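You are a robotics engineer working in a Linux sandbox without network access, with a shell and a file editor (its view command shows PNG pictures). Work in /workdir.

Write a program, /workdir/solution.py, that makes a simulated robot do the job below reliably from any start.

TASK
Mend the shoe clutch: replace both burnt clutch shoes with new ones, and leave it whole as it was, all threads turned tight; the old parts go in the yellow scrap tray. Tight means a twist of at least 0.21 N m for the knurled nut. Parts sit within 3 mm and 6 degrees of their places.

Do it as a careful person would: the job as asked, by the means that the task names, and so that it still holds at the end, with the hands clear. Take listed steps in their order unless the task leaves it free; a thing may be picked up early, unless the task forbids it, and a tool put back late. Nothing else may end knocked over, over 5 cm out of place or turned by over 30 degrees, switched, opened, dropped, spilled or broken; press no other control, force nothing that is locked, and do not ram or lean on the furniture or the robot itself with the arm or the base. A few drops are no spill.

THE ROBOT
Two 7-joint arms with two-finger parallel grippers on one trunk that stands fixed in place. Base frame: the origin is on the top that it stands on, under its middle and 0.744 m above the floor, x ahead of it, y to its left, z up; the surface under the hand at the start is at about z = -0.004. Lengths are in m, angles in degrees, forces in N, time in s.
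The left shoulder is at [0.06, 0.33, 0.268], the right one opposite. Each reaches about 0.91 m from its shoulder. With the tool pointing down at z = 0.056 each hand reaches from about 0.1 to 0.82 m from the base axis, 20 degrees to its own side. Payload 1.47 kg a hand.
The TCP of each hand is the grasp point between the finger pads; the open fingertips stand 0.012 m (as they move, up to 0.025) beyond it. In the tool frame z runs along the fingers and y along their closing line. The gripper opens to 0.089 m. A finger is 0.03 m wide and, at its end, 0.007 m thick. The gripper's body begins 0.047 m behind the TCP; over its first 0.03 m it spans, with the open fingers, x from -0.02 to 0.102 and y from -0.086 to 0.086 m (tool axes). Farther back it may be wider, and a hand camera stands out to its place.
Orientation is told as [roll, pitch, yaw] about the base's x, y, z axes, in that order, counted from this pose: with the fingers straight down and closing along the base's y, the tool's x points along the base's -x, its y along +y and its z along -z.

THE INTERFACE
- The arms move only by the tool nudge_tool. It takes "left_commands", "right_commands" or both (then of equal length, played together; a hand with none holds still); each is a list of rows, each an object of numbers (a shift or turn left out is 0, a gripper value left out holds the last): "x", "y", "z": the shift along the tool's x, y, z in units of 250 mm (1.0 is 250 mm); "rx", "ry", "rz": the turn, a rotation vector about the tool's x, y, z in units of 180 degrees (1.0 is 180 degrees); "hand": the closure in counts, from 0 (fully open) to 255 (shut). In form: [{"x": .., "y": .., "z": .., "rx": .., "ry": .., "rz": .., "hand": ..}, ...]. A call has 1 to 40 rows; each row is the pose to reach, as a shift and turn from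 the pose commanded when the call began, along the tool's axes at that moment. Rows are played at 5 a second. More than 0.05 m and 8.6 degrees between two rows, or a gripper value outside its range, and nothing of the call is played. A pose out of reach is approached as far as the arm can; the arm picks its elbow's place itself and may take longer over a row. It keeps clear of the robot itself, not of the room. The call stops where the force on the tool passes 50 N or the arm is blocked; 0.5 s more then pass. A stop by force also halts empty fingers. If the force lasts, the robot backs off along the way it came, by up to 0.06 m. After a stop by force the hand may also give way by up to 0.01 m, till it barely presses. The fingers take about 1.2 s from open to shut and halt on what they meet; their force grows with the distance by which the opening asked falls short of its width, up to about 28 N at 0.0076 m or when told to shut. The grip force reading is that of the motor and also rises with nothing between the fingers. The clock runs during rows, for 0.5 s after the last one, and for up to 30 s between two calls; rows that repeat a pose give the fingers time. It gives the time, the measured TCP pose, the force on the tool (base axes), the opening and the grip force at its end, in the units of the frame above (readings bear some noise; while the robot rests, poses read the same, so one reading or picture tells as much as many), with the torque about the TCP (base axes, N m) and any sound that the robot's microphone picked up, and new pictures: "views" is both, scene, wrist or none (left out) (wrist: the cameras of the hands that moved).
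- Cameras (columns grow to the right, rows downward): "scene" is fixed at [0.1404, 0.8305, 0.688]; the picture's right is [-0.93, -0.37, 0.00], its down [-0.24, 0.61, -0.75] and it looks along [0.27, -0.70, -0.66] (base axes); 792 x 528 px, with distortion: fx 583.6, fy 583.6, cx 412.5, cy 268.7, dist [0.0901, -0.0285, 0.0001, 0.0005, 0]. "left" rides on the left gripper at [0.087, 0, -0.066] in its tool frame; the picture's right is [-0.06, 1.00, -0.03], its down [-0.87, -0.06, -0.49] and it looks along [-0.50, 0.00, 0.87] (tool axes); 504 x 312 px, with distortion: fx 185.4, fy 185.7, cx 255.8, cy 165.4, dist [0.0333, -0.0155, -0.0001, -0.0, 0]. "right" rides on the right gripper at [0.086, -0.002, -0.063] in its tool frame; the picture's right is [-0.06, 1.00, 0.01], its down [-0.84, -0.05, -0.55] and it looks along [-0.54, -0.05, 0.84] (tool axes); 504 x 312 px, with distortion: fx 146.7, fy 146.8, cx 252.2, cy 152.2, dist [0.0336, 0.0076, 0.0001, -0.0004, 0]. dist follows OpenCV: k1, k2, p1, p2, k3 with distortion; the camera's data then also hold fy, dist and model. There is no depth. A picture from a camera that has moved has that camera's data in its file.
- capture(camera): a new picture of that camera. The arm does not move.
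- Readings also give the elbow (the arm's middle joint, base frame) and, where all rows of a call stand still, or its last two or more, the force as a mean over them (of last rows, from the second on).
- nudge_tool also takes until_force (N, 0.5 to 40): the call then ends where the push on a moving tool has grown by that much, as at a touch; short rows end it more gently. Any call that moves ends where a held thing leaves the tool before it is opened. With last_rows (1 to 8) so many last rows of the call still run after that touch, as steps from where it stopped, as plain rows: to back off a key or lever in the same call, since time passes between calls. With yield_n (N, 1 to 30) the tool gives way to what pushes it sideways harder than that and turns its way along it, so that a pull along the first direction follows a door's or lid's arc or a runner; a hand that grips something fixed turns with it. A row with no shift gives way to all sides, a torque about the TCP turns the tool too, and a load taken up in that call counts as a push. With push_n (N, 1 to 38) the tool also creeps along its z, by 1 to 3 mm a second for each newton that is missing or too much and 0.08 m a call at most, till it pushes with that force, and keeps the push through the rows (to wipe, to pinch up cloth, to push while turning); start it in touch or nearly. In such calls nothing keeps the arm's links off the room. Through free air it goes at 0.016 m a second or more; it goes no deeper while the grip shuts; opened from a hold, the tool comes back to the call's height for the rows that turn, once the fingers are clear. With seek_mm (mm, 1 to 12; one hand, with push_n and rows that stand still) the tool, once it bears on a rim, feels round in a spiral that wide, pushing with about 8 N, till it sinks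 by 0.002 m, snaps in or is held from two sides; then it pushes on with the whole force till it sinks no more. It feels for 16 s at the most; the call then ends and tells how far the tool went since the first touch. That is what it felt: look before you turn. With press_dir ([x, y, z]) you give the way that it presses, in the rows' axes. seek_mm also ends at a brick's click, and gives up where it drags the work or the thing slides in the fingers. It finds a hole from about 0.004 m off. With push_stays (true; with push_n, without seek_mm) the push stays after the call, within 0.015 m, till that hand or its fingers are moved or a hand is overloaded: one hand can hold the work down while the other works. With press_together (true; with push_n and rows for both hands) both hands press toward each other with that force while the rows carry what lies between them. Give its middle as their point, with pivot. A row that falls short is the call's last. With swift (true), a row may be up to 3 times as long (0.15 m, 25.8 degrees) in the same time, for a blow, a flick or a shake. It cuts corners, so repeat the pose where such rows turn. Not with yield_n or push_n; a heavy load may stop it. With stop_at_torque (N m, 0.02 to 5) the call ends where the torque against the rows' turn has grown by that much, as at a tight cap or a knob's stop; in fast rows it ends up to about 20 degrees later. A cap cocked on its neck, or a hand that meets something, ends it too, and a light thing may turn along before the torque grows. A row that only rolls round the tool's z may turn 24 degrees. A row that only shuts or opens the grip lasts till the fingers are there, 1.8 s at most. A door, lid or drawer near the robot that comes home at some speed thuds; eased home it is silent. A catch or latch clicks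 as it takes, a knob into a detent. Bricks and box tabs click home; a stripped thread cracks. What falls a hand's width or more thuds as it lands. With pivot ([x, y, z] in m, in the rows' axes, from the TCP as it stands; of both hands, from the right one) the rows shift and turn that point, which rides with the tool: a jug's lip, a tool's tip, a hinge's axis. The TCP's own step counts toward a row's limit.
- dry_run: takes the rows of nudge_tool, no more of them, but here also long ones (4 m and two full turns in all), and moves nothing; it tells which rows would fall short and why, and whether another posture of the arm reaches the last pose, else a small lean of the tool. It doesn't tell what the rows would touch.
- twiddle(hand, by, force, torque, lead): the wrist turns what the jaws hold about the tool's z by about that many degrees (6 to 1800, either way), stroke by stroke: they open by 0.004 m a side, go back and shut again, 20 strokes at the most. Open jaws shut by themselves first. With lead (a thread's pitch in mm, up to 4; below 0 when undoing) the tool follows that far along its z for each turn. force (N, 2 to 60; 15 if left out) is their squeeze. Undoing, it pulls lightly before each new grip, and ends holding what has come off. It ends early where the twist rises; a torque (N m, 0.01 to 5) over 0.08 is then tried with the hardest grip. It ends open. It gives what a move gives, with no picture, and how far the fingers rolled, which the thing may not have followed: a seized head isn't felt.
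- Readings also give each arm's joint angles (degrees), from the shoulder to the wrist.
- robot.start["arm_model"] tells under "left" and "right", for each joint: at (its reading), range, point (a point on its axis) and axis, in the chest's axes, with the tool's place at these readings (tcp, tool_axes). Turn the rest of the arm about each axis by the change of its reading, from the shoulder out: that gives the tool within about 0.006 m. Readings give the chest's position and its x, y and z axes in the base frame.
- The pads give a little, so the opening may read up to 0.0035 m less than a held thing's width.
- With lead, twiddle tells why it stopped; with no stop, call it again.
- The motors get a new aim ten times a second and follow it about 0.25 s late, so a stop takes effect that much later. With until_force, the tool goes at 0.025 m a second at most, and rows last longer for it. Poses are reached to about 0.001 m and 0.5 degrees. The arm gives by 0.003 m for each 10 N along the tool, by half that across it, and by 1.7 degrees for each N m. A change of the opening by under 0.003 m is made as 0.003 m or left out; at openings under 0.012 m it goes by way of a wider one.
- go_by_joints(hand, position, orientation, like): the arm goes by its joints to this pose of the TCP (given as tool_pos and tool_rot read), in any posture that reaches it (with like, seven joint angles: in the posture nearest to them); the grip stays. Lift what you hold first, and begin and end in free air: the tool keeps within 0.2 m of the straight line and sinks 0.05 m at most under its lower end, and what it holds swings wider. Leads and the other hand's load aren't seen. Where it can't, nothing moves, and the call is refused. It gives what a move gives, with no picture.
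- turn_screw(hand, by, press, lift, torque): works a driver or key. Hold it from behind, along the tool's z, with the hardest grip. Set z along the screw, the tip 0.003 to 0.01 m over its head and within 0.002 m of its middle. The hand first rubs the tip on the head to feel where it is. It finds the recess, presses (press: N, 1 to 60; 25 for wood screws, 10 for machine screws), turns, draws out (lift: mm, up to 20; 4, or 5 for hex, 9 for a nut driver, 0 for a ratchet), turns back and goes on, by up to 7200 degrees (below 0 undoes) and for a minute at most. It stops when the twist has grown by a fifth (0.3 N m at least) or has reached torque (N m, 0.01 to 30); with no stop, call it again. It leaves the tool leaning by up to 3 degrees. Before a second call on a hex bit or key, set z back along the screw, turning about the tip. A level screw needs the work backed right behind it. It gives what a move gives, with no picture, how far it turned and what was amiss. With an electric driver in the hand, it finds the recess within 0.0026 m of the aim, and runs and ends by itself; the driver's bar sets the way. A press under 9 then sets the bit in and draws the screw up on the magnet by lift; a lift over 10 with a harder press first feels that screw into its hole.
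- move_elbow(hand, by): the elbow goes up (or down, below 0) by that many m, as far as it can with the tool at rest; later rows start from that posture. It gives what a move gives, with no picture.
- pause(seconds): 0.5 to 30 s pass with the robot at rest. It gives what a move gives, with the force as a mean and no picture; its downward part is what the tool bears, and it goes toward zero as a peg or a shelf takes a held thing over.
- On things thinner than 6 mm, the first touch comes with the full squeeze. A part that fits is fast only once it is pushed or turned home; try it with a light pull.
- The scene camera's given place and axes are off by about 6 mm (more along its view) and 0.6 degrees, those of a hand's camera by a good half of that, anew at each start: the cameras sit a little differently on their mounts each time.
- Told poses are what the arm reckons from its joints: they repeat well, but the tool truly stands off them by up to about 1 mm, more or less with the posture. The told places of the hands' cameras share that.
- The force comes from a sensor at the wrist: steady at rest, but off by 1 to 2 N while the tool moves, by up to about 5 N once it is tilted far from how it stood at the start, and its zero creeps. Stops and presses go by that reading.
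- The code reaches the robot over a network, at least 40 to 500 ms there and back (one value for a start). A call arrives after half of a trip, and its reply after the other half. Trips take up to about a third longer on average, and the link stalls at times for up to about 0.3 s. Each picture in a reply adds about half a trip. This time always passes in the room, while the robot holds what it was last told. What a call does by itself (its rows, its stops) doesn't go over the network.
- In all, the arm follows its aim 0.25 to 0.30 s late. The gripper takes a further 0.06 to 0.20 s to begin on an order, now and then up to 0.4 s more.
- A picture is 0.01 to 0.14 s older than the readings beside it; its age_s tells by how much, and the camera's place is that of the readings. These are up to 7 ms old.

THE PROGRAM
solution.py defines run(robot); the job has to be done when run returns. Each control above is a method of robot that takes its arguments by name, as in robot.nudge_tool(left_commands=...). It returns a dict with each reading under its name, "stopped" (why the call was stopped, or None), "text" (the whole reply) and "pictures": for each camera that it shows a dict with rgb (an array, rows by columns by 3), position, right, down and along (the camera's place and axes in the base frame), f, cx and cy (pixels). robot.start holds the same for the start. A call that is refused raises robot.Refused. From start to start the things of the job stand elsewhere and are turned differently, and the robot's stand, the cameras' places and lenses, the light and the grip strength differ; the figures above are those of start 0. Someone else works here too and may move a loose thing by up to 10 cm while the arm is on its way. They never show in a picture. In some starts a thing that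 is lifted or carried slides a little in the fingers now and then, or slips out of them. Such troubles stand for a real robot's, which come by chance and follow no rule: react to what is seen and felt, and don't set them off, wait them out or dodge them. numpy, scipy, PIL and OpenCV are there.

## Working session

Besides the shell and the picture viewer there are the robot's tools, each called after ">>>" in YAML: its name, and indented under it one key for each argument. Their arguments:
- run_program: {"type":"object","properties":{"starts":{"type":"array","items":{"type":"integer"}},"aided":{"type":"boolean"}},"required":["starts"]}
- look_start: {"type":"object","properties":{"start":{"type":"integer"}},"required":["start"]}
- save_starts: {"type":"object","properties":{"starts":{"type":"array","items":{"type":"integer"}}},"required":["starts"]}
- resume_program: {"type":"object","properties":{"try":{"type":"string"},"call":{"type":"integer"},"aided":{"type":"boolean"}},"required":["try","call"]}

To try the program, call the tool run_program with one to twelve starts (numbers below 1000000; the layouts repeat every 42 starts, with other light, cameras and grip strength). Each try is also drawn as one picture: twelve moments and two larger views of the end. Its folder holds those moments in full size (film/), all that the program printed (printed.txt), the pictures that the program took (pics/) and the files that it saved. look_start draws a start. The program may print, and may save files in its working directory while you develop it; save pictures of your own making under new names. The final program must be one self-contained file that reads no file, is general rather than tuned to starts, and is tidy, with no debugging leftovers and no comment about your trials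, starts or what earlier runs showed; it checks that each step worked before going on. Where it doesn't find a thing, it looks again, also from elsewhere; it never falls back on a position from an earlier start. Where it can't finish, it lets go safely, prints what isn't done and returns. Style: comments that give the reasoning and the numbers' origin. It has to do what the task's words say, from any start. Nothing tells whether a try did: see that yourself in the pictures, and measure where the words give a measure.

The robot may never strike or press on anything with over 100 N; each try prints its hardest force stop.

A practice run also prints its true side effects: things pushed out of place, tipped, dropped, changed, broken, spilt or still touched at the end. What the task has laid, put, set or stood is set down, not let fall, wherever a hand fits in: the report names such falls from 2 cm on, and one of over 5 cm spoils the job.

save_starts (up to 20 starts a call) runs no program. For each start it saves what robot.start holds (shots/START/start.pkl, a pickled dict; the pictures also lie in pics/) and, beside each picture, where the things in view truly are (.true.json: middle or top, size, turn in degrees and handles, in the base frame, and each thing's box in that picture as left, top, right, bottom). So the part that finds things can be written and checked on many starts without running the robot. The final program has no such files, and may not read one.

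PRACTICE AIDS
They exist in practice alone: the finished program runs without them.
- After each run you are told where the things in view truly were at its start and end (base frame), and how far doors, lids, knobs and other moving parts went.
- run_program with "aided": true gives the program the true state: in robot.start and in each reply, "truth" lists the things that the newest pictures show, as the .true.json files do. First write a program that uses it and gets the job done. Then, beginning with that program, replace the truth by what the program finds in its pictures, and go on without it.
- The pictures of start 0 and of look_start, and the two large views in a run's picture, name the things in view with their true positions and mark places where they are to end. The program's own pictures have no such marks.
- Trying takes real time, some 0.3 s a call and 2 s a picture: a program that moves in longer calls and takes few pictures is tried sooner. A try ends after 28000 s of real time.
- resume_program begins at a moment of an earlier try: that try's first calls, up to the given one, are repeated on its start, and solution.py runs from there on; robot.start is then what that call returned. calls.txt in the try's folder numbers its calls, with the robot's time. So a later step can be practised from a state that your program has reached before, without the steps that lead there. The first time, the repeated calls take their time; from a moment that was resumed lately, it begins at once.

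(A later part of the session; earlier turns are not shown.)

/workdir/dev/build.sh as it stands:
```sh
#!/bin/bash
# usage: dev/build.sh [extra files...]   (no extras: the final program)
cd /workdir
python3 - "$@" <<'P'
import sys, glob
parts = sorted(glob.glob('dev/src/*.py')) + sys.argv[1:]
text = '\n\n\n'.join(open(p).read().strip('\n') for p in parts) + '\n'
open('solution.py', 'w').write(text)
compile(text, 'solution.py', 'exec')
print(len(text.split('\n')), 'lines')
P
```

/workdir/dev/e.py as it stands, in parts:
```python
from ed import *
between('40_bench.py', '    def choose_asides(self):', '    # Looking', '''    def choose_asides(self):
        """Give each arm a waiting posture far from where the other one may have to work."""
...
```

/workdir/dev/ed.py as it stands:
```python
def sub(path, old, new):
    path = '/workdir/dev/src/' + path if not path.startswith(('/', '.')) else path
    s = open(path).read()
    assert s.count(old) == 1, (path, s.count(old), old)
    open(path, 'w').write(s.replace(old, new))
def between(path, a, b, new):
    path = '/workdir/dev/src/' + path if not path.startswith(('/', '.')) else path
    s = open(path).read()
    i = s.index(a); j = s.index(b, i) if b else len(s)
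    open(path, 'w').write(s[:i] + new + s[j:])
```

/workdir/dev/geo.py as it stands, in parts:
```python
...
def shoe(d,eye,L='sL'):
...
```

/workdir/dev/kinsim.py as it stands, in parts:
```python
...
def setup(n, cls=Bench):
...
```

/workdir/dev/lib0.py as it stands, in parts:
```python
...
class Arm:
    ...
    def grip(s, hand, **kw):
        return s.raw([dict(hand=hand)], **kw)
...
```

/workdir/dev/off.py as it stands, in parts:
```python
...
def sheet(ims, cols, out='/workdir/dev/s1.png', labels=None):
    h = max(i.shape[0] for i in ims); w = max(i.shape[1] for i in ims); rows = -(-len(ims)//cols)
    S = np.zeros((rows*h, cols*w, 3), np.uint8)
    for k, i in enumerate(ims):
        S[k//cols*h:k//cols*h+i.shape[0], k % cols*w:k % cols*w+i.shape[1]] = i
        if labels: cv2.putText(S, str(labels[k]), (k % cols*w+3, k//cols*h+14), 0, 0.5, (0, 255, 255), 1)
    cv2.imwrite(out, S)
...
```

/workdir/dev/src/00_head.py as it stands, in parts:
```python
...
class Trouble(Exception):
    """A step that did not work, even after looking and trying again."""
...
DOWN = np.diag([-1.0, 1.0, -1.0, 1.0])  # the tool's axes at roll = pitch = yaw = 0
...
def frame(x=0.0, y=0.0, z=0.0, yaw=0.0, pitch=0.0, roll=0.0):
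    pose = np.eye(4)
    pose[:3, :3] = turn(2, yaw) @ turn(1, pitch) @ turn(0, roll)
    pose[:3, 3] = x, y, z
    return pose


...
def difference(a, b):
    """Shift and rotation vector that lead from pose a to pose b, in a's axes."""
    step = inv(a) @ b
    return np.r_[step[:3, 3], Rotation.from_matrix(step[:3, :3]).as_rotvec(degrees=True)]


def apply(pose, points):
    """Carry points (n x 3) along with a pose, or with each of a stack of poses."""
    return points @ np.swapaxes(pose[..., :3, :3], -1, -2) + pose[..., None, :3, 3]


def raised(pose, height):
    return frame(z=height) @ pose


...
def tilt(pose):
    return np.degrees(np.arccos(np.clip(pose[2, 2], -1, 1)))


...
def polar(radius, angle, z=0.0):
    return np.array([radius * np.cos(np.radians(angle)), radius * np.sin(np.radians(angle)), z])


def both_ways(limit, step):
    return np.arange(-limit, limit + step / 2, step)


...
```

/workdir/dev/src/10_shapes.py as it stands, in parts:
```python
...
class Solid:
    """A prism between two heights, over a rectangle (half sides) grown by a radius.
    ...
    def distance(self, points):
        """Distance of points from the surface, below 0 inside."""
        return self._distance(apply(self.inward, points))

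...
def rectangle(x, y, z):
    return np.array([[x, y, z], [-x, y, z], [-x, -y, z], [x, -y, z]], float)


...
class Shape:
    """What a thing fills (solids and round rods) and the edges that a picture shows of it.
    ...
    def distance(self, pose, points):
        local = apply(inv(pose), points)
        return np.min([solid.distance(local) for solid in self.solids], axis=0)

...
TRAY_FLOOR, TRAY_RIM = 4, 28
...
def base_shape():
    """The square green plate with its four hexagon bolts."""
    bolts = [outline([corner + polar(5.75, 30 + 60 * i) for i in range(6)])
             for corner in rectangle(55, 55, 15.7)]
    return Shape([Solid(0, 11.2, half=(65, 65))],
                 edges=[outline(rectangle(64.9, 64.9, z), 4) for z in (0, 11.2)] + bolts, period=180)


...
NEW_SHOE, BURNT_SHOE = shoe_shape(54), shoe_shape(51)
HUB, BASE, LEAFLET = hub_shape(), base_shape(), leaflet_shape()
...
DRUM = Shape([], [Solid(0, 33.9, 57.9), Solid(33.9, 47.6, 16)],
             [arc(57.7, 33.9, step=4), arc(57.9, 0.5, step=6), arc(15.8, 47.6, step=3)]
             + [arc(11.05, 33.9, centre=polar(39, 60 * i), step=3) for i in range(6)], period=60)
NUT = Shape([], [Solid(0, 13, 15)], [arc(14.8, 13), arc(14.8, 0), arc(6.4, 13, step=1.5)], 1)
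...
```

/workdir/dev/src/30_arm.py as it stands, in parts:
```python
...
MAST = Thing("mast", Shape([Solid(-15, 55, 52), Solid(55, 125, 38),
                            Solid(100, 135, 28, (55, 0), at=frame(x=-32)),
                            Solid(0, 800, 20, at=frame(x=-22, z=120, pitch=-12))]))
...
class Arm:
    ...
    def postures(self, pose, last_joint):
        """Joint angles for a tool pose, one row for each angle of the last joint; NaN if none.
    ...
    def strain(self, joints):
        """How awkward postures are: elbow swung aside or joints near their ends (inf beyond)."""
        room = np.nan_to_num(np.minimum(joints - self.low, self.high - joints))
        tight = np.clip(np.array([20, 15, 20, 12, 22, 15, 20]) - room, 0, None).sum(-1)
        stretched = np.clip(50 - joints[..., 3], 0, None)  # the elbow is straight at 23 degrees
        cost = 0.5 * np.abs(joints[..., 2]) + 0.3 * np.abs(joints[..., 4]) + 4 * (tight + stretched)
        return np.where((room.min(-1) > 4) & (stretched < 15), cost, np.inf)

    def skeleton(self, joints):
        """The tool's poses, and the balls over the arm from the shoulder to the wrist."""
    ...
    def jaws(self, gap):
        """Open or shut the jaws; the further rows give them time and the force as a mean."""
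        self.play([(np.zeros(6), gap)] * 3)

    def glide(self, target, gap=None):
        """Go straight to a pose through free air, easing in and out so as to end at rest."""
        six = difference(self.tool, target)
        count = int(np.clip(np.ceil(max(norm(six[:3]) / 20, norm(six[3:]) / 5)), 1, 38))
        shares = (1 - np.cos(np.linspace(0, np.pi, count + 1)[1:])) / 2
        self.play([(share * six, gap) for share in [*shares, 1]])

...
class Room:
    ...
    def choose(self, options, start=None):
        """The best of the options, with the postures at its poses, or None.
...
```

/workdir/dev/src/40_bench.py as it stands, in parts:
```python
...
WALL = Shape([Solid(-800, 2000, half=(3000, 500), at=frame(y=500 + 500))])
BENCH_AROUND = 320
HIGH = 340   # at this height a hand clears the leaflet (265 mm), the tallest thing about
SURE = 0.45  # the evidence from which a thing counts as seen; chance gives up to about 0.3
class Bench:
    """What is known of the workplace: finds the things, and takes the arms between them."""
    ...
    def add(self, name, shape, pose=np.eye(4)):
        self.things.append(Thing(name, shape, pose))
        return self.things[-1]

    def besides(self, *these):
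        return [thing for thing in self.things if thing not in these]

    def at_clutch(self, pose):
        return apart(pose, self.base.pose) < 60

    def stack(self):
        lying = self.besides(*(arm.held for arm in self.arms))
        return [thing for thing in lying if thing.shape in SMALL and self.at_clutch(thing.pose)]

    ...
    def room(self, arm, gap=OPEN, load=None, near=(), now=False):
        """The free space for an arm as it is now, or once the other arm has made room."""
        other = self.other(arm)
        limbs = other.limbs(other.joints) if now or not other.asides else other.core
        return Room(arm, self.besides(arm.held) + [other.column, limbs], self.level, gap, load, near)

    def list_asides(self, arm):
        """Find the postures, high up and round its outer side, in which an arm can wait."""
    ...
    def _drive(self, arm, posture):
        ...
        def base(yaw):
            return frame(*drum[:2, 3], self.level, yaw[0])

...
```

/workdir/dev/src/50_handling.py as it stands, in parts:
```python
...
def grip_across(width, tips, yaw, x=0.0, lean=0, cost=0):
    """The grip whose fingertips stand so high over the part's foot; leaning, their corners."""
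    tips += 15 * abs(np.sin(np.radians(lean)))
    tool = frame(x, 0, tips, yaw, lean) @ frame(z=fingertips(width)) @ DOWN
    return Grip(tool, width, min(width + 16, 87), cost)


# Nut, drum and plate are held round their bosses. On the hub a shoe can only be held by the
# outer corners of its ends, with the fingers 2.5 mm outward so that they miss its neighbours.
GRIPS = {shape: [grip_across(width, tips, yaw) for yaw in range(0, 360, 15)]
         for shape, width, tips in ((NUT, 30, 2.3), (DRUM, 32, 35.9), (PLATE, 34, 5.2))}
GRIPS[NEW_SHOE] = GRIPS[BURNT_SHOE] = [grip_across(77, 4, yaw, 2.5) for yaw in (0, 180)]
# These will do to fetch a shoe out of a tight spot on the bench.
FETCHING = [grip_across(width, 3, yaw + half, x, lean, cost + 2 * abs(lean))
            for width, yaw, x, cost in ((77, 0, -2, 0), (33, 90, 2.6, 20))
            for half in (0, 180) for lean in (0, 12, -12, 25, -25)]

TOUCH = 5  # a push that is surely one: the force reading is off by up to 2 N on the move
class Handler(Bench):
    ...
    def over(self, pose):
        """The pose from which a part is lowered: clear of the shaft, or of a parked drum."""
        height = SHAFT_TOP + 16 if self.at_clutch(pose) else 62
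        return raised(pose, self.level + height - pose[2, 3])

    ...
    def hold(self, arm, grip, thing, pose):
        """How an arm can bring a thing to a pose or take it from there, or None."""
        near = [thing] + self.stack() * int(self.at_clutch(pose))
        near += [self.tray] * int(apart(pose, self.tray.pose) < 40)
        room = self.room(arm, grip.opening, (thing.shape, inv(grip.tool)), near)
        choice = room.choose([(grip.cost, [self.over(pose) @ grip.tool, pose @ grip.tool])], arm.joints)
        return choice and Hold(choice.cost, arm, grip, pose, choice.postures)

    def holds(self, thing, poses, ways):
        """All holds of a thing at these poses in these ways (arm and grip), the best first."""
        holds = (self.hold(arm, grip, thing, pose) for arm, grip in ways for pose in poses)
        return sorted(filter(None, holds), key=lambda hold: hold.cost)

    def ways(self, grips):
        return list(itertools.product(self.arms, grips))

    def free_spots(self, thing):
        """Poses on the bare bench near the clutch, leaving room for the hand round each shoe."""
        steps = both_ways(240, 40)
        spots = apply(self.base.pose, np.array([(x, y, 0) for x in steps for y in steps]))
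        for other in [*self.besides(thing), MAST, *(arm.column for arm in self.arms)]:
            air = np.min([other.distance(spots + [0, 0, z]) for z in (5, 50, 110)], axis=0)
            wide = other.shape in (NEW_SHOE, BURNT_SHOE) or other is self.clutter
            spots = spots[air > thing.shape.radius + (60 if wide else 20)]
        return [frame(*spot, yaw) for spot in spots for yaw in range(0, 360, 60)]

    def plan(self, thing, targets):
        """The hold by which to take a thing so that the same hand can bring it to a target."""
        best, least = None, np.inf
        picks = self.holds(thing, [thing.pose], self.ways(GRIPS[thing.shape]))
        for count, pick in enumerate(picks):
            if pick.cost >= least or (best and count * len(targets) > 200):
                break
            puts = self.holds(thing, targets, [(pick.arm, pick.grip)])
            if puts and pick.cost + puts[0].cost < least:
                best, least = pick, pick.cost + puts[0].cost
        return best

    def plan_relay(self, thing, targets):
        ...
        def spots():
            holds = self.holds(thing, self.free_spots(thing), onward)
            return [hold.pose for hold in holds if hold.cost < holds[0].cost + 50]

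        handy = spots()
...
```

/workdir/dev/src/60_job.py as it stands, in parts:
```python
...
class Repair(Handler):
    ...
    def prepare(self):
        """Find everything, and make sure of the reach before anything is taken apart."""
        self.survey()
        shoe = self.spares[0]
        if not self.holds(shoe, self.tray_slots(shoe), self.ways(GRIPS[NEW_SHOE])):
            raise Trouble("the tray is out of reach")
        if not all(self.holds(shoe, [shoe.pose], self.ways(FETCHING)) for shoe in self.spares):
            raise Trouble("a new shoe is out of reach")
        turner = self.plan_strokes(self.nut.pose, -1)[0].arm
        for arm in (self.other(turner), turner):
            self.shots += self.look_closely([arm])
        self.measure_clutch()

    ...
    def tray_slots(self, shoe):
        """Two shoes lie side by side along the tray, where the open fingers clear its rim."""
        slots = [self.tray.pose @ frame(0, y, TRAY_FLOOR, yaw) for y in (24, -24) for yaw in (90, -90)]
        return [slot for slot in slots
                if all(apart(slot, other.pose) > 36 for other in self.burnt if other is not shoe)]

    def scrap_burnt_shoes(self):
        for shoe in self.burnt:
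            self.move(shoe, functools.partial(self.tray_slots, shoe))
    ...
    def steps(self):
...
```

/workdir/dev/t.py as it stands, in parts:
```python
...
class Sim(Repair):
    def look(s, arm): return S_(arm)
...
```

```bash
cd /workdir/dev && python3 - <<'E'
from ed import *
sub('50_handling.py', """# outer corners of its ends, with the fingers 2.5 mm outward so that they miss its neighbours.
""", """# outer corners of its ends, with the fingers a little outward so that they miss its neighbours;
# a small lean keeps the wrist off a shoulder that stands close by.
""")
sub('50_handling.py', "[grip_across(77, 4, yaw, 2.5) for yaw in (0, 180)]", """[
    grip_across(77, 4, yaw, x, lean * side, 6 * abs(lean))
    for yaw, side in ((0, 1), (180, -1)) for x, lean in ((2.5, 0), (2.5, 7), (4, -7))]""")
sub('60_job.py', """        \"\"\"Two shoes lie side by side along the tray, where the open fingers clear its rim.\"\"\"
        slots = [self.tray.pose @ frame(0, y, TRAY_FLOOR, yaw) for y in (24, -24) for yaw in (90, -90)]
""", """        \"\"\"Two shoes lie side by side along the tray, where the open fingers clear its rim.

        Close to a shoulder the hand has to lean, so there a shoe is set down on its edge.
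        \"\"\"
        slots = [self.tray.pose @ frame(0, y, TRAY_FLOOR + abs(lean) / 3, yaw, lean)
                 for y in (24, -24) for yaw in (90, -90) for lean in (0, 8, -8)]
""")
sub('50_handling.py', """        choice = room.choose([(grip.cost, [self.over(pose) @ grip.tool, pose @ grip.tool])], arm.joints)
""", """        tools = [self.over(pose) @ grip.tool, pose @ grip.tool]
        choice = room.choose([(grip.cost + 6 * tilt(pose), tools)], arm.joints)
""")
E
python3 t.py $(seq 0 2 41) 42 56 80 > /tmp/o1 & python3 t.py $(seq 1 2 41) 48 68 > /tmp/o2; wait; cat /tmp/o1 /tmp/o2 | sort -n
```

```text
0 nR9N-175 >p dR6>p sR24>p bL67>T bL24>T nL19>C nR43>C sR3>C dR4>C nR3>C nR7N175  | 51 calls 2991 deg 6s
1 nR26N-175 >p dR4>p sR24>p bL29>T bL21>T nL17>C nL19>C sR7>C dR6>C nR5>C nR12N175  | 45 calls 3101 deg 6s
2 nR9N-175 >p dR4>p sR23>p bL22>T bL53>T nR19>C nR50>C sR65>C dR6>C nR4>C nR4N175  | 46 calls 3050 deg 12s
3 nR26N-175 >p dR4>p sR24>p bL60>T bL49>T nR16>C nR48>C sR7>C dR5>C nR2>C nR9N175  | 44 calls 3334 deg 5s
4 nR2N-175 >p dR6>p sR24>p bL93>T  !!lay the burnt shoes in the tray: no hand has room to move the burnt shoe | 31 calls 2278 deg 24s
5 nR8N-175 >p  !!take off the drum: no hand has room to move the drum | 11 calls 922 deg 2s
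6 nR8N-175 >p dR6>p sR24>p bL38>T bL76>T nR24>C nR22>C sR5>C dR5>C nR4>C nR8N175  | 51 calls 3301 deg 7s
7 nR26N-175 >p dR4>p sR21>p bL48>T bL19>T nR20>C nL22>C sR7>C dR6>C nR5>C nR9N175  | 51 calls 3472 deg 4s
8  !!find the parts: a new shoe is out of reach | 0 calls 0 deg 0s
9 nR8N-175 >p dR6>p sR22>p bL17>T bL72>T nR17>C nR52>C sR6>C dR6>C nR3>C nR9N175  | 43 calls 2843 deg 7s
10 nR24N-175 >p dR8>p sL93>p bL60>T bL59>T nR17>C nL18>C sL7>C dR8>C nR6>C nR5N175  | 66 calls 3868 deg 28s
11 nR8N-175 >p dR5>p sR24>p bL18>T bL19>T nR19>C nL84 !!fit the new shoes: the left arm finds no free way | 37 calls 2373 deg 13s
12 nR5N-175 >p dR4>p  !!take off the side plate: no hand has room to move the side plate | 17 calls 1101 deg 5s
13 nR27N-175 >p dR5>p sR23>p bR15>T bR17>T nR15>C nL81 !!fit the new shoes: the left arm finds no free way | 30 calls 2241 deg 14s
14 nR25N-175 >p dR5>p sR25>p bL16>T bL39>T nR23>C nR20>C sR8>C dR6>C nR6>C nR17N175  | 50 calls 3547 deg 6s
15 nR25N-175 >p dR4>p sR22>p bL17>T bL27>T nR22>C nR30>C sR6>C dR5>C nR7>C nR7N175  | 49 calls 3123 deg 6s
16 nR9N-175 >p dR5>p sR22>p bL17>T bL32>T nL20>C nR19>C sR4>C dR7>C nR3>C nR18N175  | 50 calls 2608 deg 7s
17 nR4N-175 >p dR6>p  !!take off the side plate: no hand has room to move the side plate | 20 calls 1527 deg 21s
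18 nR25N-175 >p dR5>p sR25>p bL28>T bL86>T nR22>C nL23>C sR11>C dR7>C nR3>C nR19N175  | 47 calls 3442 deg 5s
19 nR26N-175 >p dR5>p sR21>p bL17>T bL22>T nR17>C nR20>C sR4>C dR8>C nR4>C nR14N175  | 47 calls 2732 deg 6s
20 nR26N-175 >p dR5>p sR21>p bL29>T bL21>T nR34>C nR17>C sR4>C dR7>C nR5>C nR15N175  | 52 calls 3302 deg 5s
21 nR9N-175 >p dR7>p sR25>p bL30>T bL25>T nR25>C nR17>C sR4>C dR6>C nR16>C nR16N175  | 51 calls 3232 deg 6s
22 nR25N-175 >p dR5>p sR21>p bL17>T bL24>T nL124>C nL23>C sR14 !!put back the side plate: the right arm finds no free way | 44 calls 2467 deg 15s
23 nR8N-175 >p dR6>p  !!take off the side plate: no hand has room to move the side plate | 17 calls 1315 deg 21s
24 nR26N-175 >p dR5>p sR23>p bL17>T bL24>T nL56>p nL19>C nR21>C sR5>C dR5>C nR4>C nR5N175  | 54 calls 3198 deg 7s
25  !!find the parts: a new shoe is out of reach | 0 calls 0 deg 0s
26 nR6N-175 >p dR5>p sR23>p bL30>T bL89>T nR56>C nR72>p nR19>C sL10>C dL7>C nR18>C nR20N175  | 50 calls 3400 deg 7s
27 nR6N-175 >p dR6>p  !!take off the side plate: no hand has room to move the side plate | 20 calls 1416 deg 21s
28 nR25N-175 >p dL14>p sR25>p bL26>T bL18>T nR16>C nR68>C sR29>C dL6>C nL3>C nL5N175  | 54 calls 3633 deg 6s
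29 nR24N-175 >p dL6>p sL24>p bL20>T bL18>T nR27>C nR21>C sL5>C dL5>C nL4>C nL9N175  | 41 calls 3039 deg 5s
30 nR9N-175 >p dR5>p sR23>p bL18>T bL21>T nR61>C nL130>p nL51>C sL5>C dL10>C nR7>C nR18N175  | 51 calls 3394 deg 10s
31 nR4N-175 >p  !!take off the drum: no hand has room to move the drum | 10 calls 879 deg 8s
32 nR25N-175 >p dR6>p sR23>p bL19>T bL63>T nR62>C sR4>C dR6>C nR3>C nR8N175  | 43 calls 2981 deg 7s
33 nR9N-175 >p dR20>p sR22>p bL125>T  !!lay the burnt shoes in the tray: no hand has room to move the burnt shoe | 36 calls 2023 deg 48s
34 nR26N-175 >p dR5>p sR25>p bL17>T bL33>T nR43>C nR43>C sR4>C dR8>C nR5>C nR4N175  | 49 calls 3389 deg 5s
35 nR6N-175 >p dR5>p sR24>p bL93>T bL138>T nL47>C nR24>C sR7>C dR6>C nR5>C nR28N175  | 59 calls 3041 deg 34s
36 nR9N-175 >p dR4>p sR24>p bL30>T bL86>T nR18>C nR32>C sR2>C dR5>C nR3>C nR20N175  | 45 calls 2875 deg 5s
37 nR5N-175 >p dR6>p  !!take off the side plate: no hand has room to move the side plate | 19 calls 1344 deg 43s
38 nR27N-175 >p dR4>p sR23>p bL16>T bL21>T nR19>C nL18>C sL6>C dL6>C nR19>C nR18N175  | 48 calls 3609 deg 6s
39 nR26N-175 >p dR5>p sR23>p bL18>T bL21>T nR104>p nR19>C nL21>C sL5>C dR9>C nR4>C nR10N175  | 58 calls 3587 deg 28s
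40 nR9N-175 >p dL31>p sR26>p bL18>T bL48>T nR17>C nR108>C sR7>C dL12>C nR6>C nR5N175  | 51 calls 3334 deg 6s
41 nR25N-175 >p dR5>p sR24>p bL28>T bL47>T nL24>C nR25>C sR4>C dR4>C nR2>C nR15N175  | 47 calls 3150 deg 6s
42 nR26N-175 >p dR4>p sR22>p bL29>T bL81>T nL21>C nR35>C sR4>C dR8>C nR5>C nR13N175  | 45 calls 2973 deg 5s
48 nR10N-175 >p dR4>p sR23>p bL17>T bL60>T nR24>C nL17>C sL3>C dR10>C nR6>C nR18N175  | 47 calls 3064 deg 6s
56 nR8N-175 >p dR5>p  !!take off the side plate: no hand has room to move the side plate | 14 calls 1125 deg 19s
68  !!find the parts: the tray is out of reach | 0 calls 0 deg 0s
80  !!find the parts: the tray is out of reach | 0 calls 0 deg 0s
```

```bash
cd /workdir/dev && cat > map.py <<'E'
import sys; A=sys.argv[1:]; sys.argv=sys.argv[:1]
from t import *
ims=[]
for n in map(int,A):
    k,b,rest = setup(n,Sim); b.o=''
    b.add('wall', WALL, b.base.pose); [b.list_asides(a) for a in b.arms]; rest()
    g=np.arange(-500,500,2.5); P=apply(b.base.pose,np.array([(x,-y,0) for y in g for x in g]))
    im=np.full((len(g)**2,3),255,np.uint8)
    L=apply(inv(b.base.pose),P); im[(L[:,0]<-450)|(L[:,1]<-338)|(L[:,1]>462)]=200
    for t in b.things+[MAST]+[a.column for a in b.arms]:
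        im[np.min([t.distance(P+[0,0,z]) for z in (2,50,110)],axis=0)<0]=(0,0,200) if t in b.spares else (90,90,90)
    im=im.reshape(len(g),len(g),3).copy()
    for s in b.free_spots(b.drum)[::6]:
        x,y,_=(inv(b.base.pose)@s)[:3,3]; ok=[bool(b.holds(b.drum,[s],[(a,g_) for g_ in GRIPS[DRUM][::4]])) for a in b.arms]
        cv2.circle(im,(int((x+500)/2.5),int((500-y)/2.5)),4,(255*ok[0],180*ok[1],0),-1)
    ims.append(im)
sheet(ims,4,labels=A)
E
python3 map.py 5 12 17 23 31 8 25 33
```

```text
(no output)
```

View /workdir/dev/s1.png

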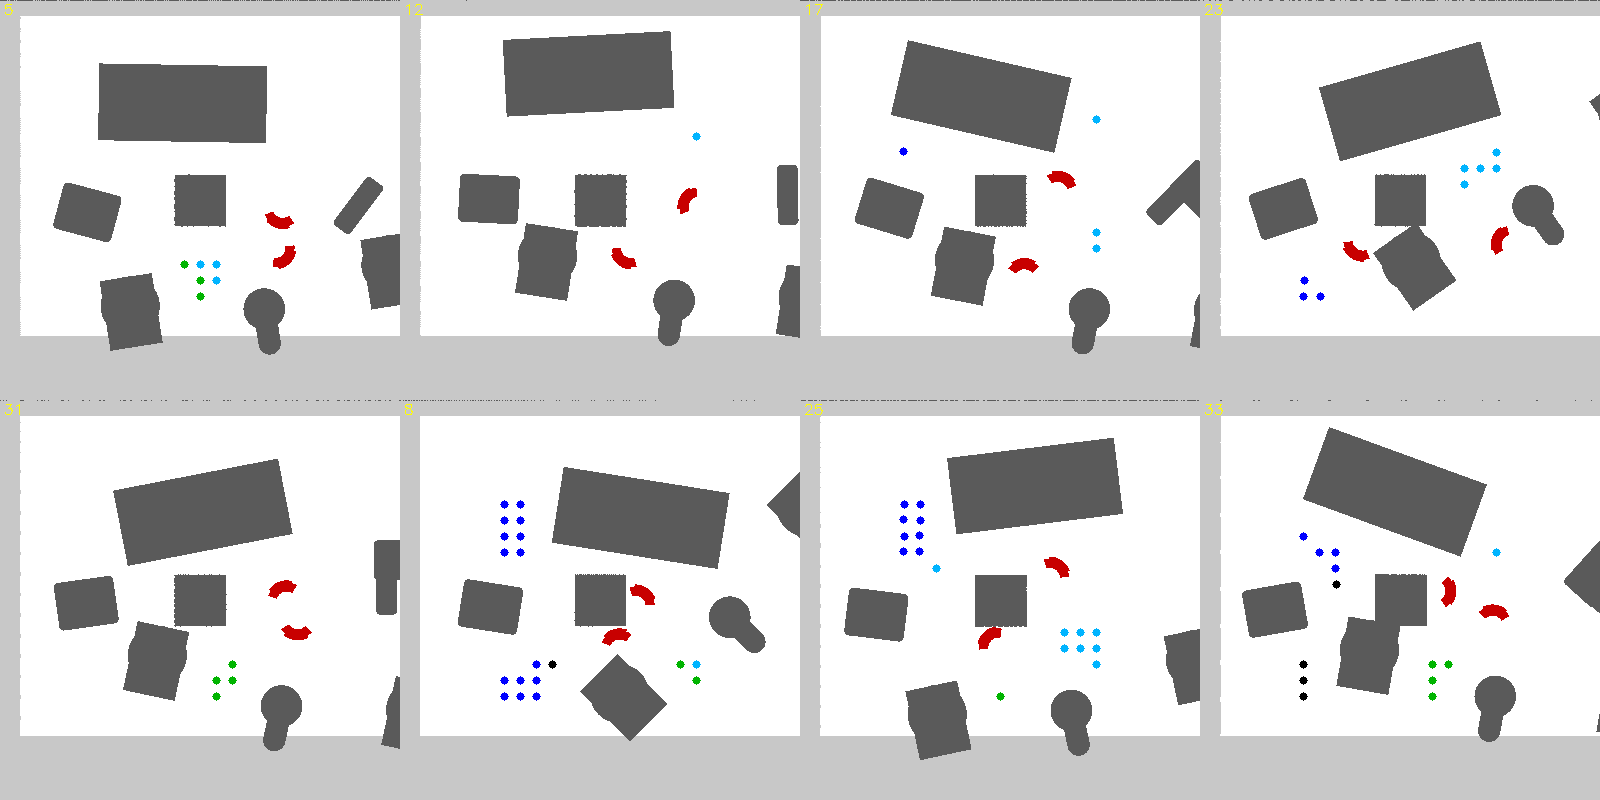

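```bash
cd /workdir/dev && python3 - <<'E'
from ed import *
between('50_handling.py', '    def holds(self', '    def ways(self', '''    def holds(self, thing, poses, ways, enough=48):
        """Holds of a thing at the first of these poses in these ways (arm, grip), best first."""
        holds = (self.hold(arm, grip, thing, pose) for pose in poses for arm, grip in ways)
        return sorted(itertools.islice(filter(None, holds), enough), key=lambda hold: hold.cost)

''')
between('50_handling.py', '    def free_spots(self', '    def plan(self', '''    def free_spots(self, thing):
        """Poses on the bare bench that leave room for the fingers round each shoe.

        The bench is crowded, so snug spots come first: they keep the wide ones for other parts.
        """
        grid = np.array([(x, y, 0) for x in both_ways(260, 20) for y in both_ways(260, 20)])
        spots, air = apply(self.base.pose, grid), np.inf
        for other in [*self.besides(thing), MAST, *(arm.column for arm in self.arms)]:
            wide = other.shape in (NEW_SHOE, BURNT_SHOE) or other is self.clutter
            for z in (5, 50, 110):
                air = np.minimum(air, other.distance(spots + [0, 0, z]) - (32 if wide else 12))
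        air -= max(thing.shape.radius, 40)  # the open fingers need that much round the nut
        order = np.argsort(air + 0.1 * norm(grid, axis=1))
        return [frame(*spots[i], yaw + 20 * (i % 3)) for i in order if air[i] > 0
                for yaw in range(0, 360, 60)]

''')
sub('50_handling.py', """            holds = self.holds(thing, self.free_spots(thing), onward)
            return [hold.pose for hold in holds if hold.cost < holds[0].cost + 50]
""", """            return [hold.pose for hold in self.holds(thing, self.free_spots(thing), onward, 500)]
""")
sub('50_handling.py', """FETCHING = [grip_across(width, 3, yaw + half, x, lean, cost + 2 * abs(lean))
            for width, yaw, x, cost in ((77, 0, -2, 0), (33, 90, 2.6, 20))
            for half in (0, 180) for lean in (0, 12, -12, 25, -25)]
""", """FETCHING = [grip_across(width, tips, yaw + half, x, lean, 5 * tips + 2 * abs(lean))
            for width, yaw, x in ((77, 0, -2), (33, 90, 2.6)) for half in (0, 180)
            for tips, lean in ((3, 0), (3, 12), (3, -12), (3, 25), (3, -25), (13, 0))]
""")
sub('10_shapes.py', "Shape([Solid(0, 11.2, half=(65, 65))],", "Shape([Solid(0, 11.2, half=(65, 65))] + heads,")
sub('10_shapes.py', "             for corner in rectangle(55, 55, 15.7)]\n", "             for corner in rectangle(55, 55, 15.7)]\n    heads = [Solid(0, 15.7, 5, at=frame(*corner)) for corner in rectangle(55, 55, 0)]\n")
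sub('40_bench.py', "BENCH_AROUND = 320\n", "")
sub('60_job.py', """        if not all(self.holds(shoe, [shoe.pose], self.ways(FETCHING)) for shoe in self.spares):
            raise Trouble("a new shoe is out of reach")
""", "")
E
python3 t.py 4 5 8 12 13 22 23 56 > /tmp/o1 & python3 t.py 11 17 25 27 31 33 37 > /tmp/o2; wait; cat /tmp/o1 /tmp/o2 | sort -n
```

```text
4 nR2N-175 >p dR6>p sR24>p bL93>T  !!lay the burnt shoes in the tray: no hand has room to move the burnt shoe | 31 calls 2154 deg 32s
5 nR8N-175 >p dR6>p sR24>p bL25>T bL25>T nR32>C nL21>C sL7>C dL6>C nR6>C nR13N175  | 42 calls 2769 deg 4s
8 nR25N-175 >p dR6>p sR25>p bL42>T bL22>T nR65>p nR19>C  !!fit the new shoes: no hand has room to move the new shoe | 33 calls 2386 deg 12s
11 nR8N-175 >p dR6>p sR25>p bL18>T bL19>T nR19>C nL84 !!fit the new shoes: the left arm finds no free way | 31 calls 1990 deg 11s
12 nR5N-175 >p dR5>p sR22>p bL59>T bR16>p bL24>T nR18>C nR34>C sR16>C dR10>C nR4>C nR40N175  | 54 calls 3105 deg 24s
13 nR27N-175 >p dR5>p sR23>p bR15>T bR17>T nR15>C nL76 !!fit the new shoes: the left arm finds no free way | 27 calls 2194 deg 11s
17 nR4N-175 >p dR6>p sR21>p bL107>T bR16>p bL18>T nR18>C nR60>p nR19>C sR3 !!put back the side plate: the right arm finds no free way | 54 calls 3465 deg 53s
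22 nR25N-175 >p dR5>p sR22>p bL17>T bL24>T nL124>C nL23>C sR7>C dR5>C nR5>C nR12N175  | 54 calls 2924 deg 19s
23 nR8N-175 >p dR6>p sR24>p bR20>p bL72>T bL134>T nL129>p nR35>C nR77>C sR7>C dR11>C nR11>C nR28N175  | 67 calls 3732 deg 59s
25 nR9N-175 >p dR5>p sR23>p bL28>T bL18>T nR124>p nL18>C nR23>C sR4>C dR5>C nR3>C nR6N175  | 56 calls 3047 deg 7s
27 nR6N-175 >p dR4>p sR23>p bL120>T bR17>p bL22>T nR17>C nR26>C sR7>C dR5>C nR4>C nR7N175  | 63 calls 3636 deg 40s
31 nR4N-175 >p dR4>p sR23>p bL83>T bR26>p bL25>T nR16>C nR36>C sR5>C dR9>C nR6>C nR21N175  | 69 calls 4023 deg 64s
33 nR9N-175 >p dR21>p sR25>p bL123>T  !!lay the burnt shoes in the tray: no hand has room to move the burnt shoe | 32 calls 2008 deg 25s
37 nR5N-175 >p dR5>p sR24>p bL105>T bR16>p bL127>T nR19>C nR21>C sR5>C dR6>C nR4>C nR8N175  | 63 calls 3616 deg 103s
56 nR8N-175 >p dR4>p sR24>p bL103>T bR15>p bL21>T nR19>C nR20>C sR5>C dR7>C nR2>C nR24N175  | 58 calls 3486 deg 42s
```

```bash
cd /workdir/dev && cat > t2.py <<'E'
import sys; A=sys.argv[1:]; sys.argv=sys.argv[:1]
from t import *
def why(b,arm,g,th,pose):
    near=[th]+b.stack()*int(b.at_clutch(pose))
    room=b.room(arm,g.opening,(th.shape,inv(g.tool)),near); tools=np.array([b.over(pose)@g.tool,pose@g.tool])
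    c=apply(tools,room.balls[:,:3]); w=[]
    for t in room.things+[arm.column,MAST]:
        d=(t.distance(c)-room.balls[:,3]).min(0)
        if t in near: d[room.touching]=999
        w.append((round(d.min()),t.name,int(d.argmin())))
    st=np.stack([arm.strain(arm.postures(t,np.arange(-170,171,2.))) for t in tools]).max(0).min()
    return '%s%s st%.0f'%(arm.side[0],min(w),st)
def worst(room,q):
    tool,c,r=room.arm.skeleton(q); c=np.vstack([c,apply(tool,room.balls[:,:3])]); r=np.r_[r,room.balls[:,3]]
    return sorted((round((t.distance(c)-r).min()),t.name,int((t.distance(c)-r).argmin())) for t in room.things+[MAST])[:2]
for n in map(int,A):
    k,b,rest = setup(n,Sim); b.o=''
    b.add('wall', WALL, b.base.pose); [b.list_asides(a) for a in b.arms]; rest()
    pr=b.plan_relay; d=b._drive
    def pr2(th,tg):
        try: return pr(th,tg)
        except Trouble:
            print(n,[why(b,a,g,th,th.pose) for a,g in b.ways(GRIPS[th.shape] if b.at_clutch(th.pose) else FETCHING) if a.side=='right']); raise
    def d2(arm,p):
        ok=d(arm,p)
        if not ok:
            room=b.room(arm,arm.gap,arm.held and (arm.held.shape,arm.in_hand),now=True)
            print(n,'drive',arm.side,arm.joints.round(),arm.tool[:3,3].round(),worst(room,arm.joints),'->',p.round(),arm.skeleton(p)[0][:3,3].round(),worst(room,p),'other',b.other(arm).tool[:3,3].round())
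        return ok
    b.plan_relay=pr2; b._drive=d2
    try:
        for name,f in b.steps(): f()
    except Trouble as e: pass
E
python3 t2.py 4 8 11 & python3 t2.py 13 17 33 > /tmp/o2; wait; cat /tmp/o2
```

```text
4 drive left [-135.  -10.   -0.   99.   -0.   91.    0.] [-237.  627.  400.] [(23, 'arm', 3), (164, 'drum', 0)] -> [ 15. -10.  -0.  99.  -0.  91.   0.] [466. 221. 400.] [(37, 'arm', 0), (142, 'wall', 33)] other [204. 237. 148.]
4 drive left [-135.  -10.   -0.   99.   -0.   91.    0.] [-237.  627.  400.] [(23, 'arm', 3), (164, 'drum', 0)] -> [ 15. -29.  -0. 115.  -0.  93.   0.] [369. 247. 400.] [(37, 'arm', 0), (167, 'drum', 0)] other [204. 237. 148.]
4 drive left [ 15. -10.  -0.  99.  -0.  91.   0.] [466. 221. 400.] [(29, 'arm', 0), (103, 'drum', 0)] -> [-135.  -10.   -0.   99.   -0.   91.    0.] [-237.  627.  400.] [(5, 'arm', 3), (99, 'drum', 0)] other [201. 257. 171.]
4 drive left [ 15. -10.  -0.  99.  -0.  91.   0.] [466. 221. 400.] [(29, 'arm', 0), (103, 'drum', 0)] -> [-120.  -10.    0.   99.   -0.   91.    0.] [-150.  694.  400.] [(1, 'arm', 0), (87, 'drum', 0)] other [201. 257. 171.]
4 drive left [ 15. -10.  -0.  99.  -0.  91.   0.] [466. 221. 400.] [(29, 'arm', 0), (103, 'drum', 0)] -> [-105.  -10.   -0.   99.   -0.   91.    0.] [-49. 736. 400.] [(-18, 'arm', 0), (78, 'drum', 0)] other [201. 257. 171.]
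4 drive left [ 15. -10.  -0.  99.  -0.  91.   0.] [466. 221. 400.] [(29, 'arm', 0), (103, 'drum', 0)] -> [-90. -10.   0.  99.  -0.  91.   0.] [ 60. 750. 400.] [(-33, 'arm', 0), (72, 'drum', 0)] other [201. 257. 171.]
4 drive left [-135.  -10.   -0.   99.   -0.   91.    0.] [-237.  627.  400.] [(59, 'arm', 0), (170, 'hub', 0)] -> [ 15. -10.  -0.  99.  -0.  91.   0.] [466. 221. 400.] [(52, 'arm', 0), (142, 'wall', 33)] other [248. 274. 148.]
4 drive left [-135.  -10.   -0.   99.   -0.   91.    0.] [-237.  627.  400.] [(53, 'arm', 0), (170, 'hub', 0)] -> [ 15. -10.  -0.  99.  -0.  91.   0.] [466. 221. 400.] [(51, 'arm', 0), (142, 'wall', 33)] other [251. 257. 148.]
4 ["r(-2, 'column', 12) st41", "r(-1, 'column', 12) st47", "r(-3, 'column', 12) st36", "r(-2, 'column', 13) st0", "r(-1, 'column', 13) st0", "r(-3, 'column', 13) st1"]
8 ["r(-44, 'column', 18) st1", "r(-26, 'column', 18) st7", "r(-57, 'column', 18) st5", "r(-10, 'hub', 20) st15", "r(-94, 'arm', 24) st9", "r(-44, 'column', 18) st1", "r(-15, 'hub', 18) st1", "r(-44, 'arm', 24) st5", "r(-17, 'hub', 18) st7", "r(-94, 'arm', 24) st9", "r(-24, 'new shoe', 18) st15", "r(-15, 'hub', 18) st1", "r(-7, 'base', 3) st11", "r(-8, 'good', 11) st17", "r(-6, 'base', 5) st4", "r(-8, 'good', 11) st21", "r(-6, 'base', 5) st31", "r(-7, 'good', 11) st12", "r(-7, 'base', 0) st2", "r(-6, 'base', 0) st4", "r(-8, 'good', 10) st2", "r(-6, 'base', 0) st31", "r(-8, 'good', 10) st3", "r(-7, 'good', 10) st2"]
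11 drive left [-15. -29.   0. 115.  -0.  93.   0.] [369. 413. 400.] [(193, 'mast', 1), (214, 'drum', 0)] -> [  75.   13.    5.  130.   -7.   31. -154.] [ 147. -152.   80.] [(31, 'wheel hood', 35), (47, 'mast', 33)] other [357. -33. 400.]
13 drive left [  0. -10.  -0.  99.  -0.  91.   0.] [480. 330. 400.] [(200, 'mast', 0), (205, 'drum', 0)] -> [76. 41. -2. 83. 16. 59. 74.] [ 189. -285.   84.] [(17, 'column', 35), (49, 'new shoe', 19)] other [ 424. -120.  400.]
17 drive left [-135.  -10.   -0.   99.   -0.   91.    0.] [-237.  627.  400.] [(57, 'arm', 0), (167, 'drum', 0)] -> [ 15. -10.  -0.  99.  -0.  91.   0.] [466. 221. 400.] [(47, 'arm', 0), (130, 'leaflet', 20)] other [215. 221. 147.]
17 drive left [-135.  -10.   -0.   99.   -0.   91.    0.] [-237.  627.  400.] [(37, 'arm', 3), (167, 'drum', 0)] -> [ 15. -10.  -0.  99.  -0.  91.   0.] [466. 221. 400.] [(54, 'arm', 0), (130, 'leaflet', 20)] other [227. 250. 147.]
17 drive left [-135.  -10.   -0.   99.   -0.   91.    0.] [-237.  627.  400.] [(37, 'arm', 3), (167, 'drum', 0)] -> [  0. -29.   0. 115.  -0.  93.   0.] [380. 330. 400.] [(38, 'arm', 0), (170, 'drum', 0)] other [227. 250. 147.]
17 drive left [-135.  -10.   -0.   99.   -0.   91.    0.] [-237.  627.  400.] [(37, 'arm', 3), (167, 'drum', 0)] -> [  0. -10.   0.  99.  -0.  91.   0.] [480. 330. 400.] [(38, 'arm', 0), (123, 'wall', 33)] other [227. 250. 147.]
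17 drive left [-135.  -10.   -0.   99.   -0.   91.    0.] [-237.  627.  400.] [(18, 'arm', 3), (174, 'hub', 0)] -> [ 15. -10.  -0.  99.  -0.  91.   0.] [466. 221. 400.] [(32, 'arm', 0), (130, 'leaflet', 20)] other [209. 257. 147.]
17 drive left [-135.  -10.   -0.   99.   -0.   91.    0.] [-237.  627.  400.] [(55, 'arm', 0), (174, 'hub', 0)] -> [ 15. -10.  -0.  99.  -0.  91.   0.] [466. 221. 400.] [(43, 'arm', 35), (130, 'leaflet', 20)] other [274. 270. 147.]
17 drive left [-135.  -10.   -0.   99.   -0.   91.    0.] [-237.  627.  400.] [(55, 'arm', 0), (174, 'hub', 0)] -> [  0. -10.   0.  99.  -0.  91.   0.] [480. 330. 400.] [(55, 'arm', 0), (123, 'wall', 33)] other [274. 270. 147.]
17 drive left [-135.  -10.   -0.   99.   -0.   91.    0.] [-237.  627.  400.] [(45, 'arm', 2), (174, 'hub', 0)] -> [ 15. -10.  -0.  99.  -0.  91.   0.] [466. 221. 400.] [(-14, 'arm', 0), (130, 'leaflet', 20)] other [ 65. 158.  80.]
17 drive right [40. 36. -0. 90.  0. 54.  0.] [529.  64.  89.] [(44, 'leaflet', 32), (68, 'arm', 39)] -> [74. 34.  1. 84. -0. 62.  4.] [224. 270. 139.] [(25, 'hub', 17), (42, 'column', 28)] other [466. 221. 400.]
33 drive left [ 15. -29.  -0. 115.  -0.  93.   0.] [369. 247. 400.] [(35, 'arm', 0), (149, 'nut', 0)] -> [-135.  -10.   -0.   99.   -0.   91.    0.] [-237.  627.  400.] [(3, 'arm', 1), (136, 'nut', 0)] other [195. 275. 130.]
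33 drive left [ 15. -29.  -0. 115.  -0.  93.   0.] [369. 247. 400.] [(35, 'arm', 0), (149, 'nut', 0)] -> [-120.  -10.    0.   99.   -0.   91.    0.] [-150.  694.  400.] [(-15, 'arm', 1), (124, 'nut', 0)] other [195. 275. 130.]
33 drive left [ 15. -29.  -0. 115.  -0.  93.   0.] [369. 247. 400.] [(35, 'arm', 0), (149, 'nut', 0)] -> [-90. -10.   0.  99.  -0.  91.   0.] [ 60. 750. 400.] [(-40, 'arm', 1), (108, 'nut', 0)] other [195. 275. 130.]
33 drive left [ 15. -29.  -0. 115.  -0.  93.   0.] [369. 247. 400.] [(35, 'arm', 0), (149, 'nut', 0)] -> [-105.  -10.   -0.   99.   -0.   91.    0.] [-49. 736. 400.] [(-31, 'arm', 1), (115, 'nut', 0)] other [195. 275. 130.]
33 ["r(-8, 'column', 12) st36", "r(-4, 'column', 12) st45", "r(-10, 'column', 12) st31", "r(-8, 'column', 13) st2", "r(-4, 'column', 13) st1", "r(-10, 'column', 13) st0"]
```

```bash
cd /workdir/dev && cat > x1.py <<'E'
def run(robot):
    b = Bench(robot); L, R = b.arms; b.level=-9
    b.base = b.add('base', BASE, frame(195,275,-9,-80)); b.add('drum', DRUM, frame(195,275,27)); b.add('nut', NUT, frame(195,275,75))
    b.add('leaflet', LEAFLET, frame(460,336,-9,-100)); b.add('wall', WALL, b.base.pose)
    for a in b.arms: a.glide(raised(a.tool, 30))
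    for a in b.arms: b.list_asides(a)
    R.jaws(84)
    for aside in (min(L.asides, key=lambda q: abs(q[0]-15)-q[1]/100), L.asides[-1]):
        b._drive(R, R.asides[4]); b._drive(L, aside); print('left', L.joints)
        for yaw in (70, 250, 160):
            tool = frame(230,260,140,yaw) @ DOWN
            c = b.room(R, 84).choose([(0,[tool])], R.joints)
            if not c or not b._drive(R, c.postures[0]): print('no', yaw); continue
            out=[]
            for r in (165,155,145,135,125,115):
                goal = frame(*(np.array([60,330,0])+polar(r,-20,50)), yaw) @ DOWN
                rows=[dict(zip('xyz', (difference(R.tool,g)[:3]/250).tolist())) for g in (raised(goal,90),goal)]
                t = robot.dry_run(right_commands=rows)['text']
                out.append((r, 'ok' if 'every row' in t else t[:150]))
                if 'every row' not in t: break
            print(yaw, out[-2:])
        b.look(R); b.look(L)
E
cd .. && dev/build.sh dev/x1.py dev/rec.py
```

```text
1825 lines
```

>>> run_program:
  starts: [33]
  aided: true

```text
start 33: the program ran to its end; ended at 58 s after 37 calls; force stops 0; side effects: none; picture: runs/020_start33/film.png
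truly, at the start (base frame, m): side plate middle [0.195, 0.275, 0.052], turned -80.0 degrees; clutch drum middle [0.195, 0.275, 0.051], turned -80.0 degrees; relined clutch shoe middle [0.207, 0.039, 0.001], turned 3.0 degrees; relined clutch shoe middle [0.237, 0.16, 0.001], turned -84.0 degrees; knurled nut middle [0.195, 0.275, 0.081], turned -80.0 degrees; yellow scrap tray top [0.118, 0.58, -0.005], turned -70.0 degrees; leaflet middle [0.46, 0.336, 0.124], turned -100.0 degrees; wheel hood middle [0.277, -0.226, 0.063], turned -32.0 degrees; tool rest middle [0.403, -0.232, 0.031], turned -32.0 degrees; peg holder middle [0.357, -0.203, 0.008], turned -32.0 degrees; yellow scrap tray middle [0.118, 0.58, 0.005], turned -70.0 degrees
truly, at the end (base frame, m): side plate middle [0.195, 0.275, 0.052], turned -80.0 degrees; clutch drum middle [0.195, 0.275, 0.051], turned -80.0 degrees; relined clutch shoe middle [0.207, 0.039, 0.001], turned 3.0 degrees; relined clutch shoe middle [0.237, 0.16, 0.001], turned -84.0 degrees; relined clutch shoe middle [0.161, 0.269, 0.035], turned -170.0 degrees; knurled nut middle [0.195, 0.275, 0.081], turned -80.0 degrees; burnt clutch shoe middle [0.206, 0.307, 0.035], turned 70.0 degrees; yellow scrap tray top [0.118, 0.58, -0.005], turned -70.0 degrees; leaflet middle [0.46, 0.336, 0.124], turned -100.0 degrees; yellow scrap tray middle [0.118, 0.58, 0.005], turned -70.0 degrees
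left [11.1 -9.6  3.5 99.   0.6 90.7 -0.7]
70 [(165, 'ok'), (155, "right hand would fall short: row 2 (row 2: the arm would meet the robot's body; short by 0.052 m and 0.0 degrees; no clear posture reaches the last po")]
250 [(165, 'ok'), (155, "right hand would fall short: row 2 (row 2: the arm would meet the robot's body; short by 0.053 m and 0.0 degrees; no clear posture reaches the last po")]
160 [(135, 'ok'), (125, "right hand would fall short: row 2 (row 2: the arm would meet the robot's body; short by 0.035 m and 0.0 degrees; no clear posture reaches the last po")]
left [-130.    -9.6   -4.2   99.    -0.8   90.8    0.7]
70 [(165, 'ok'), (155, "right hand would fall short: row 2 (row 2: the arm would meet the robot's body; short by 0.052 m and 0.0 degrees; no clear posture reaches the last po")]
250 [(165, 'ok'), (155, "right hand would fall short: row 2 (row 2: the arm would meet the robot's body; short by 0.052 m and 0.0 degrees; no clear posture reaches the last po")]
160 [(155, 'ok'), (145, 'right hand would fall short: row 1, 2 (row 1: the arm would meet the other arm; short by 0.005 m and 0.0 degrees; another posture of the arm reaches t')]
```

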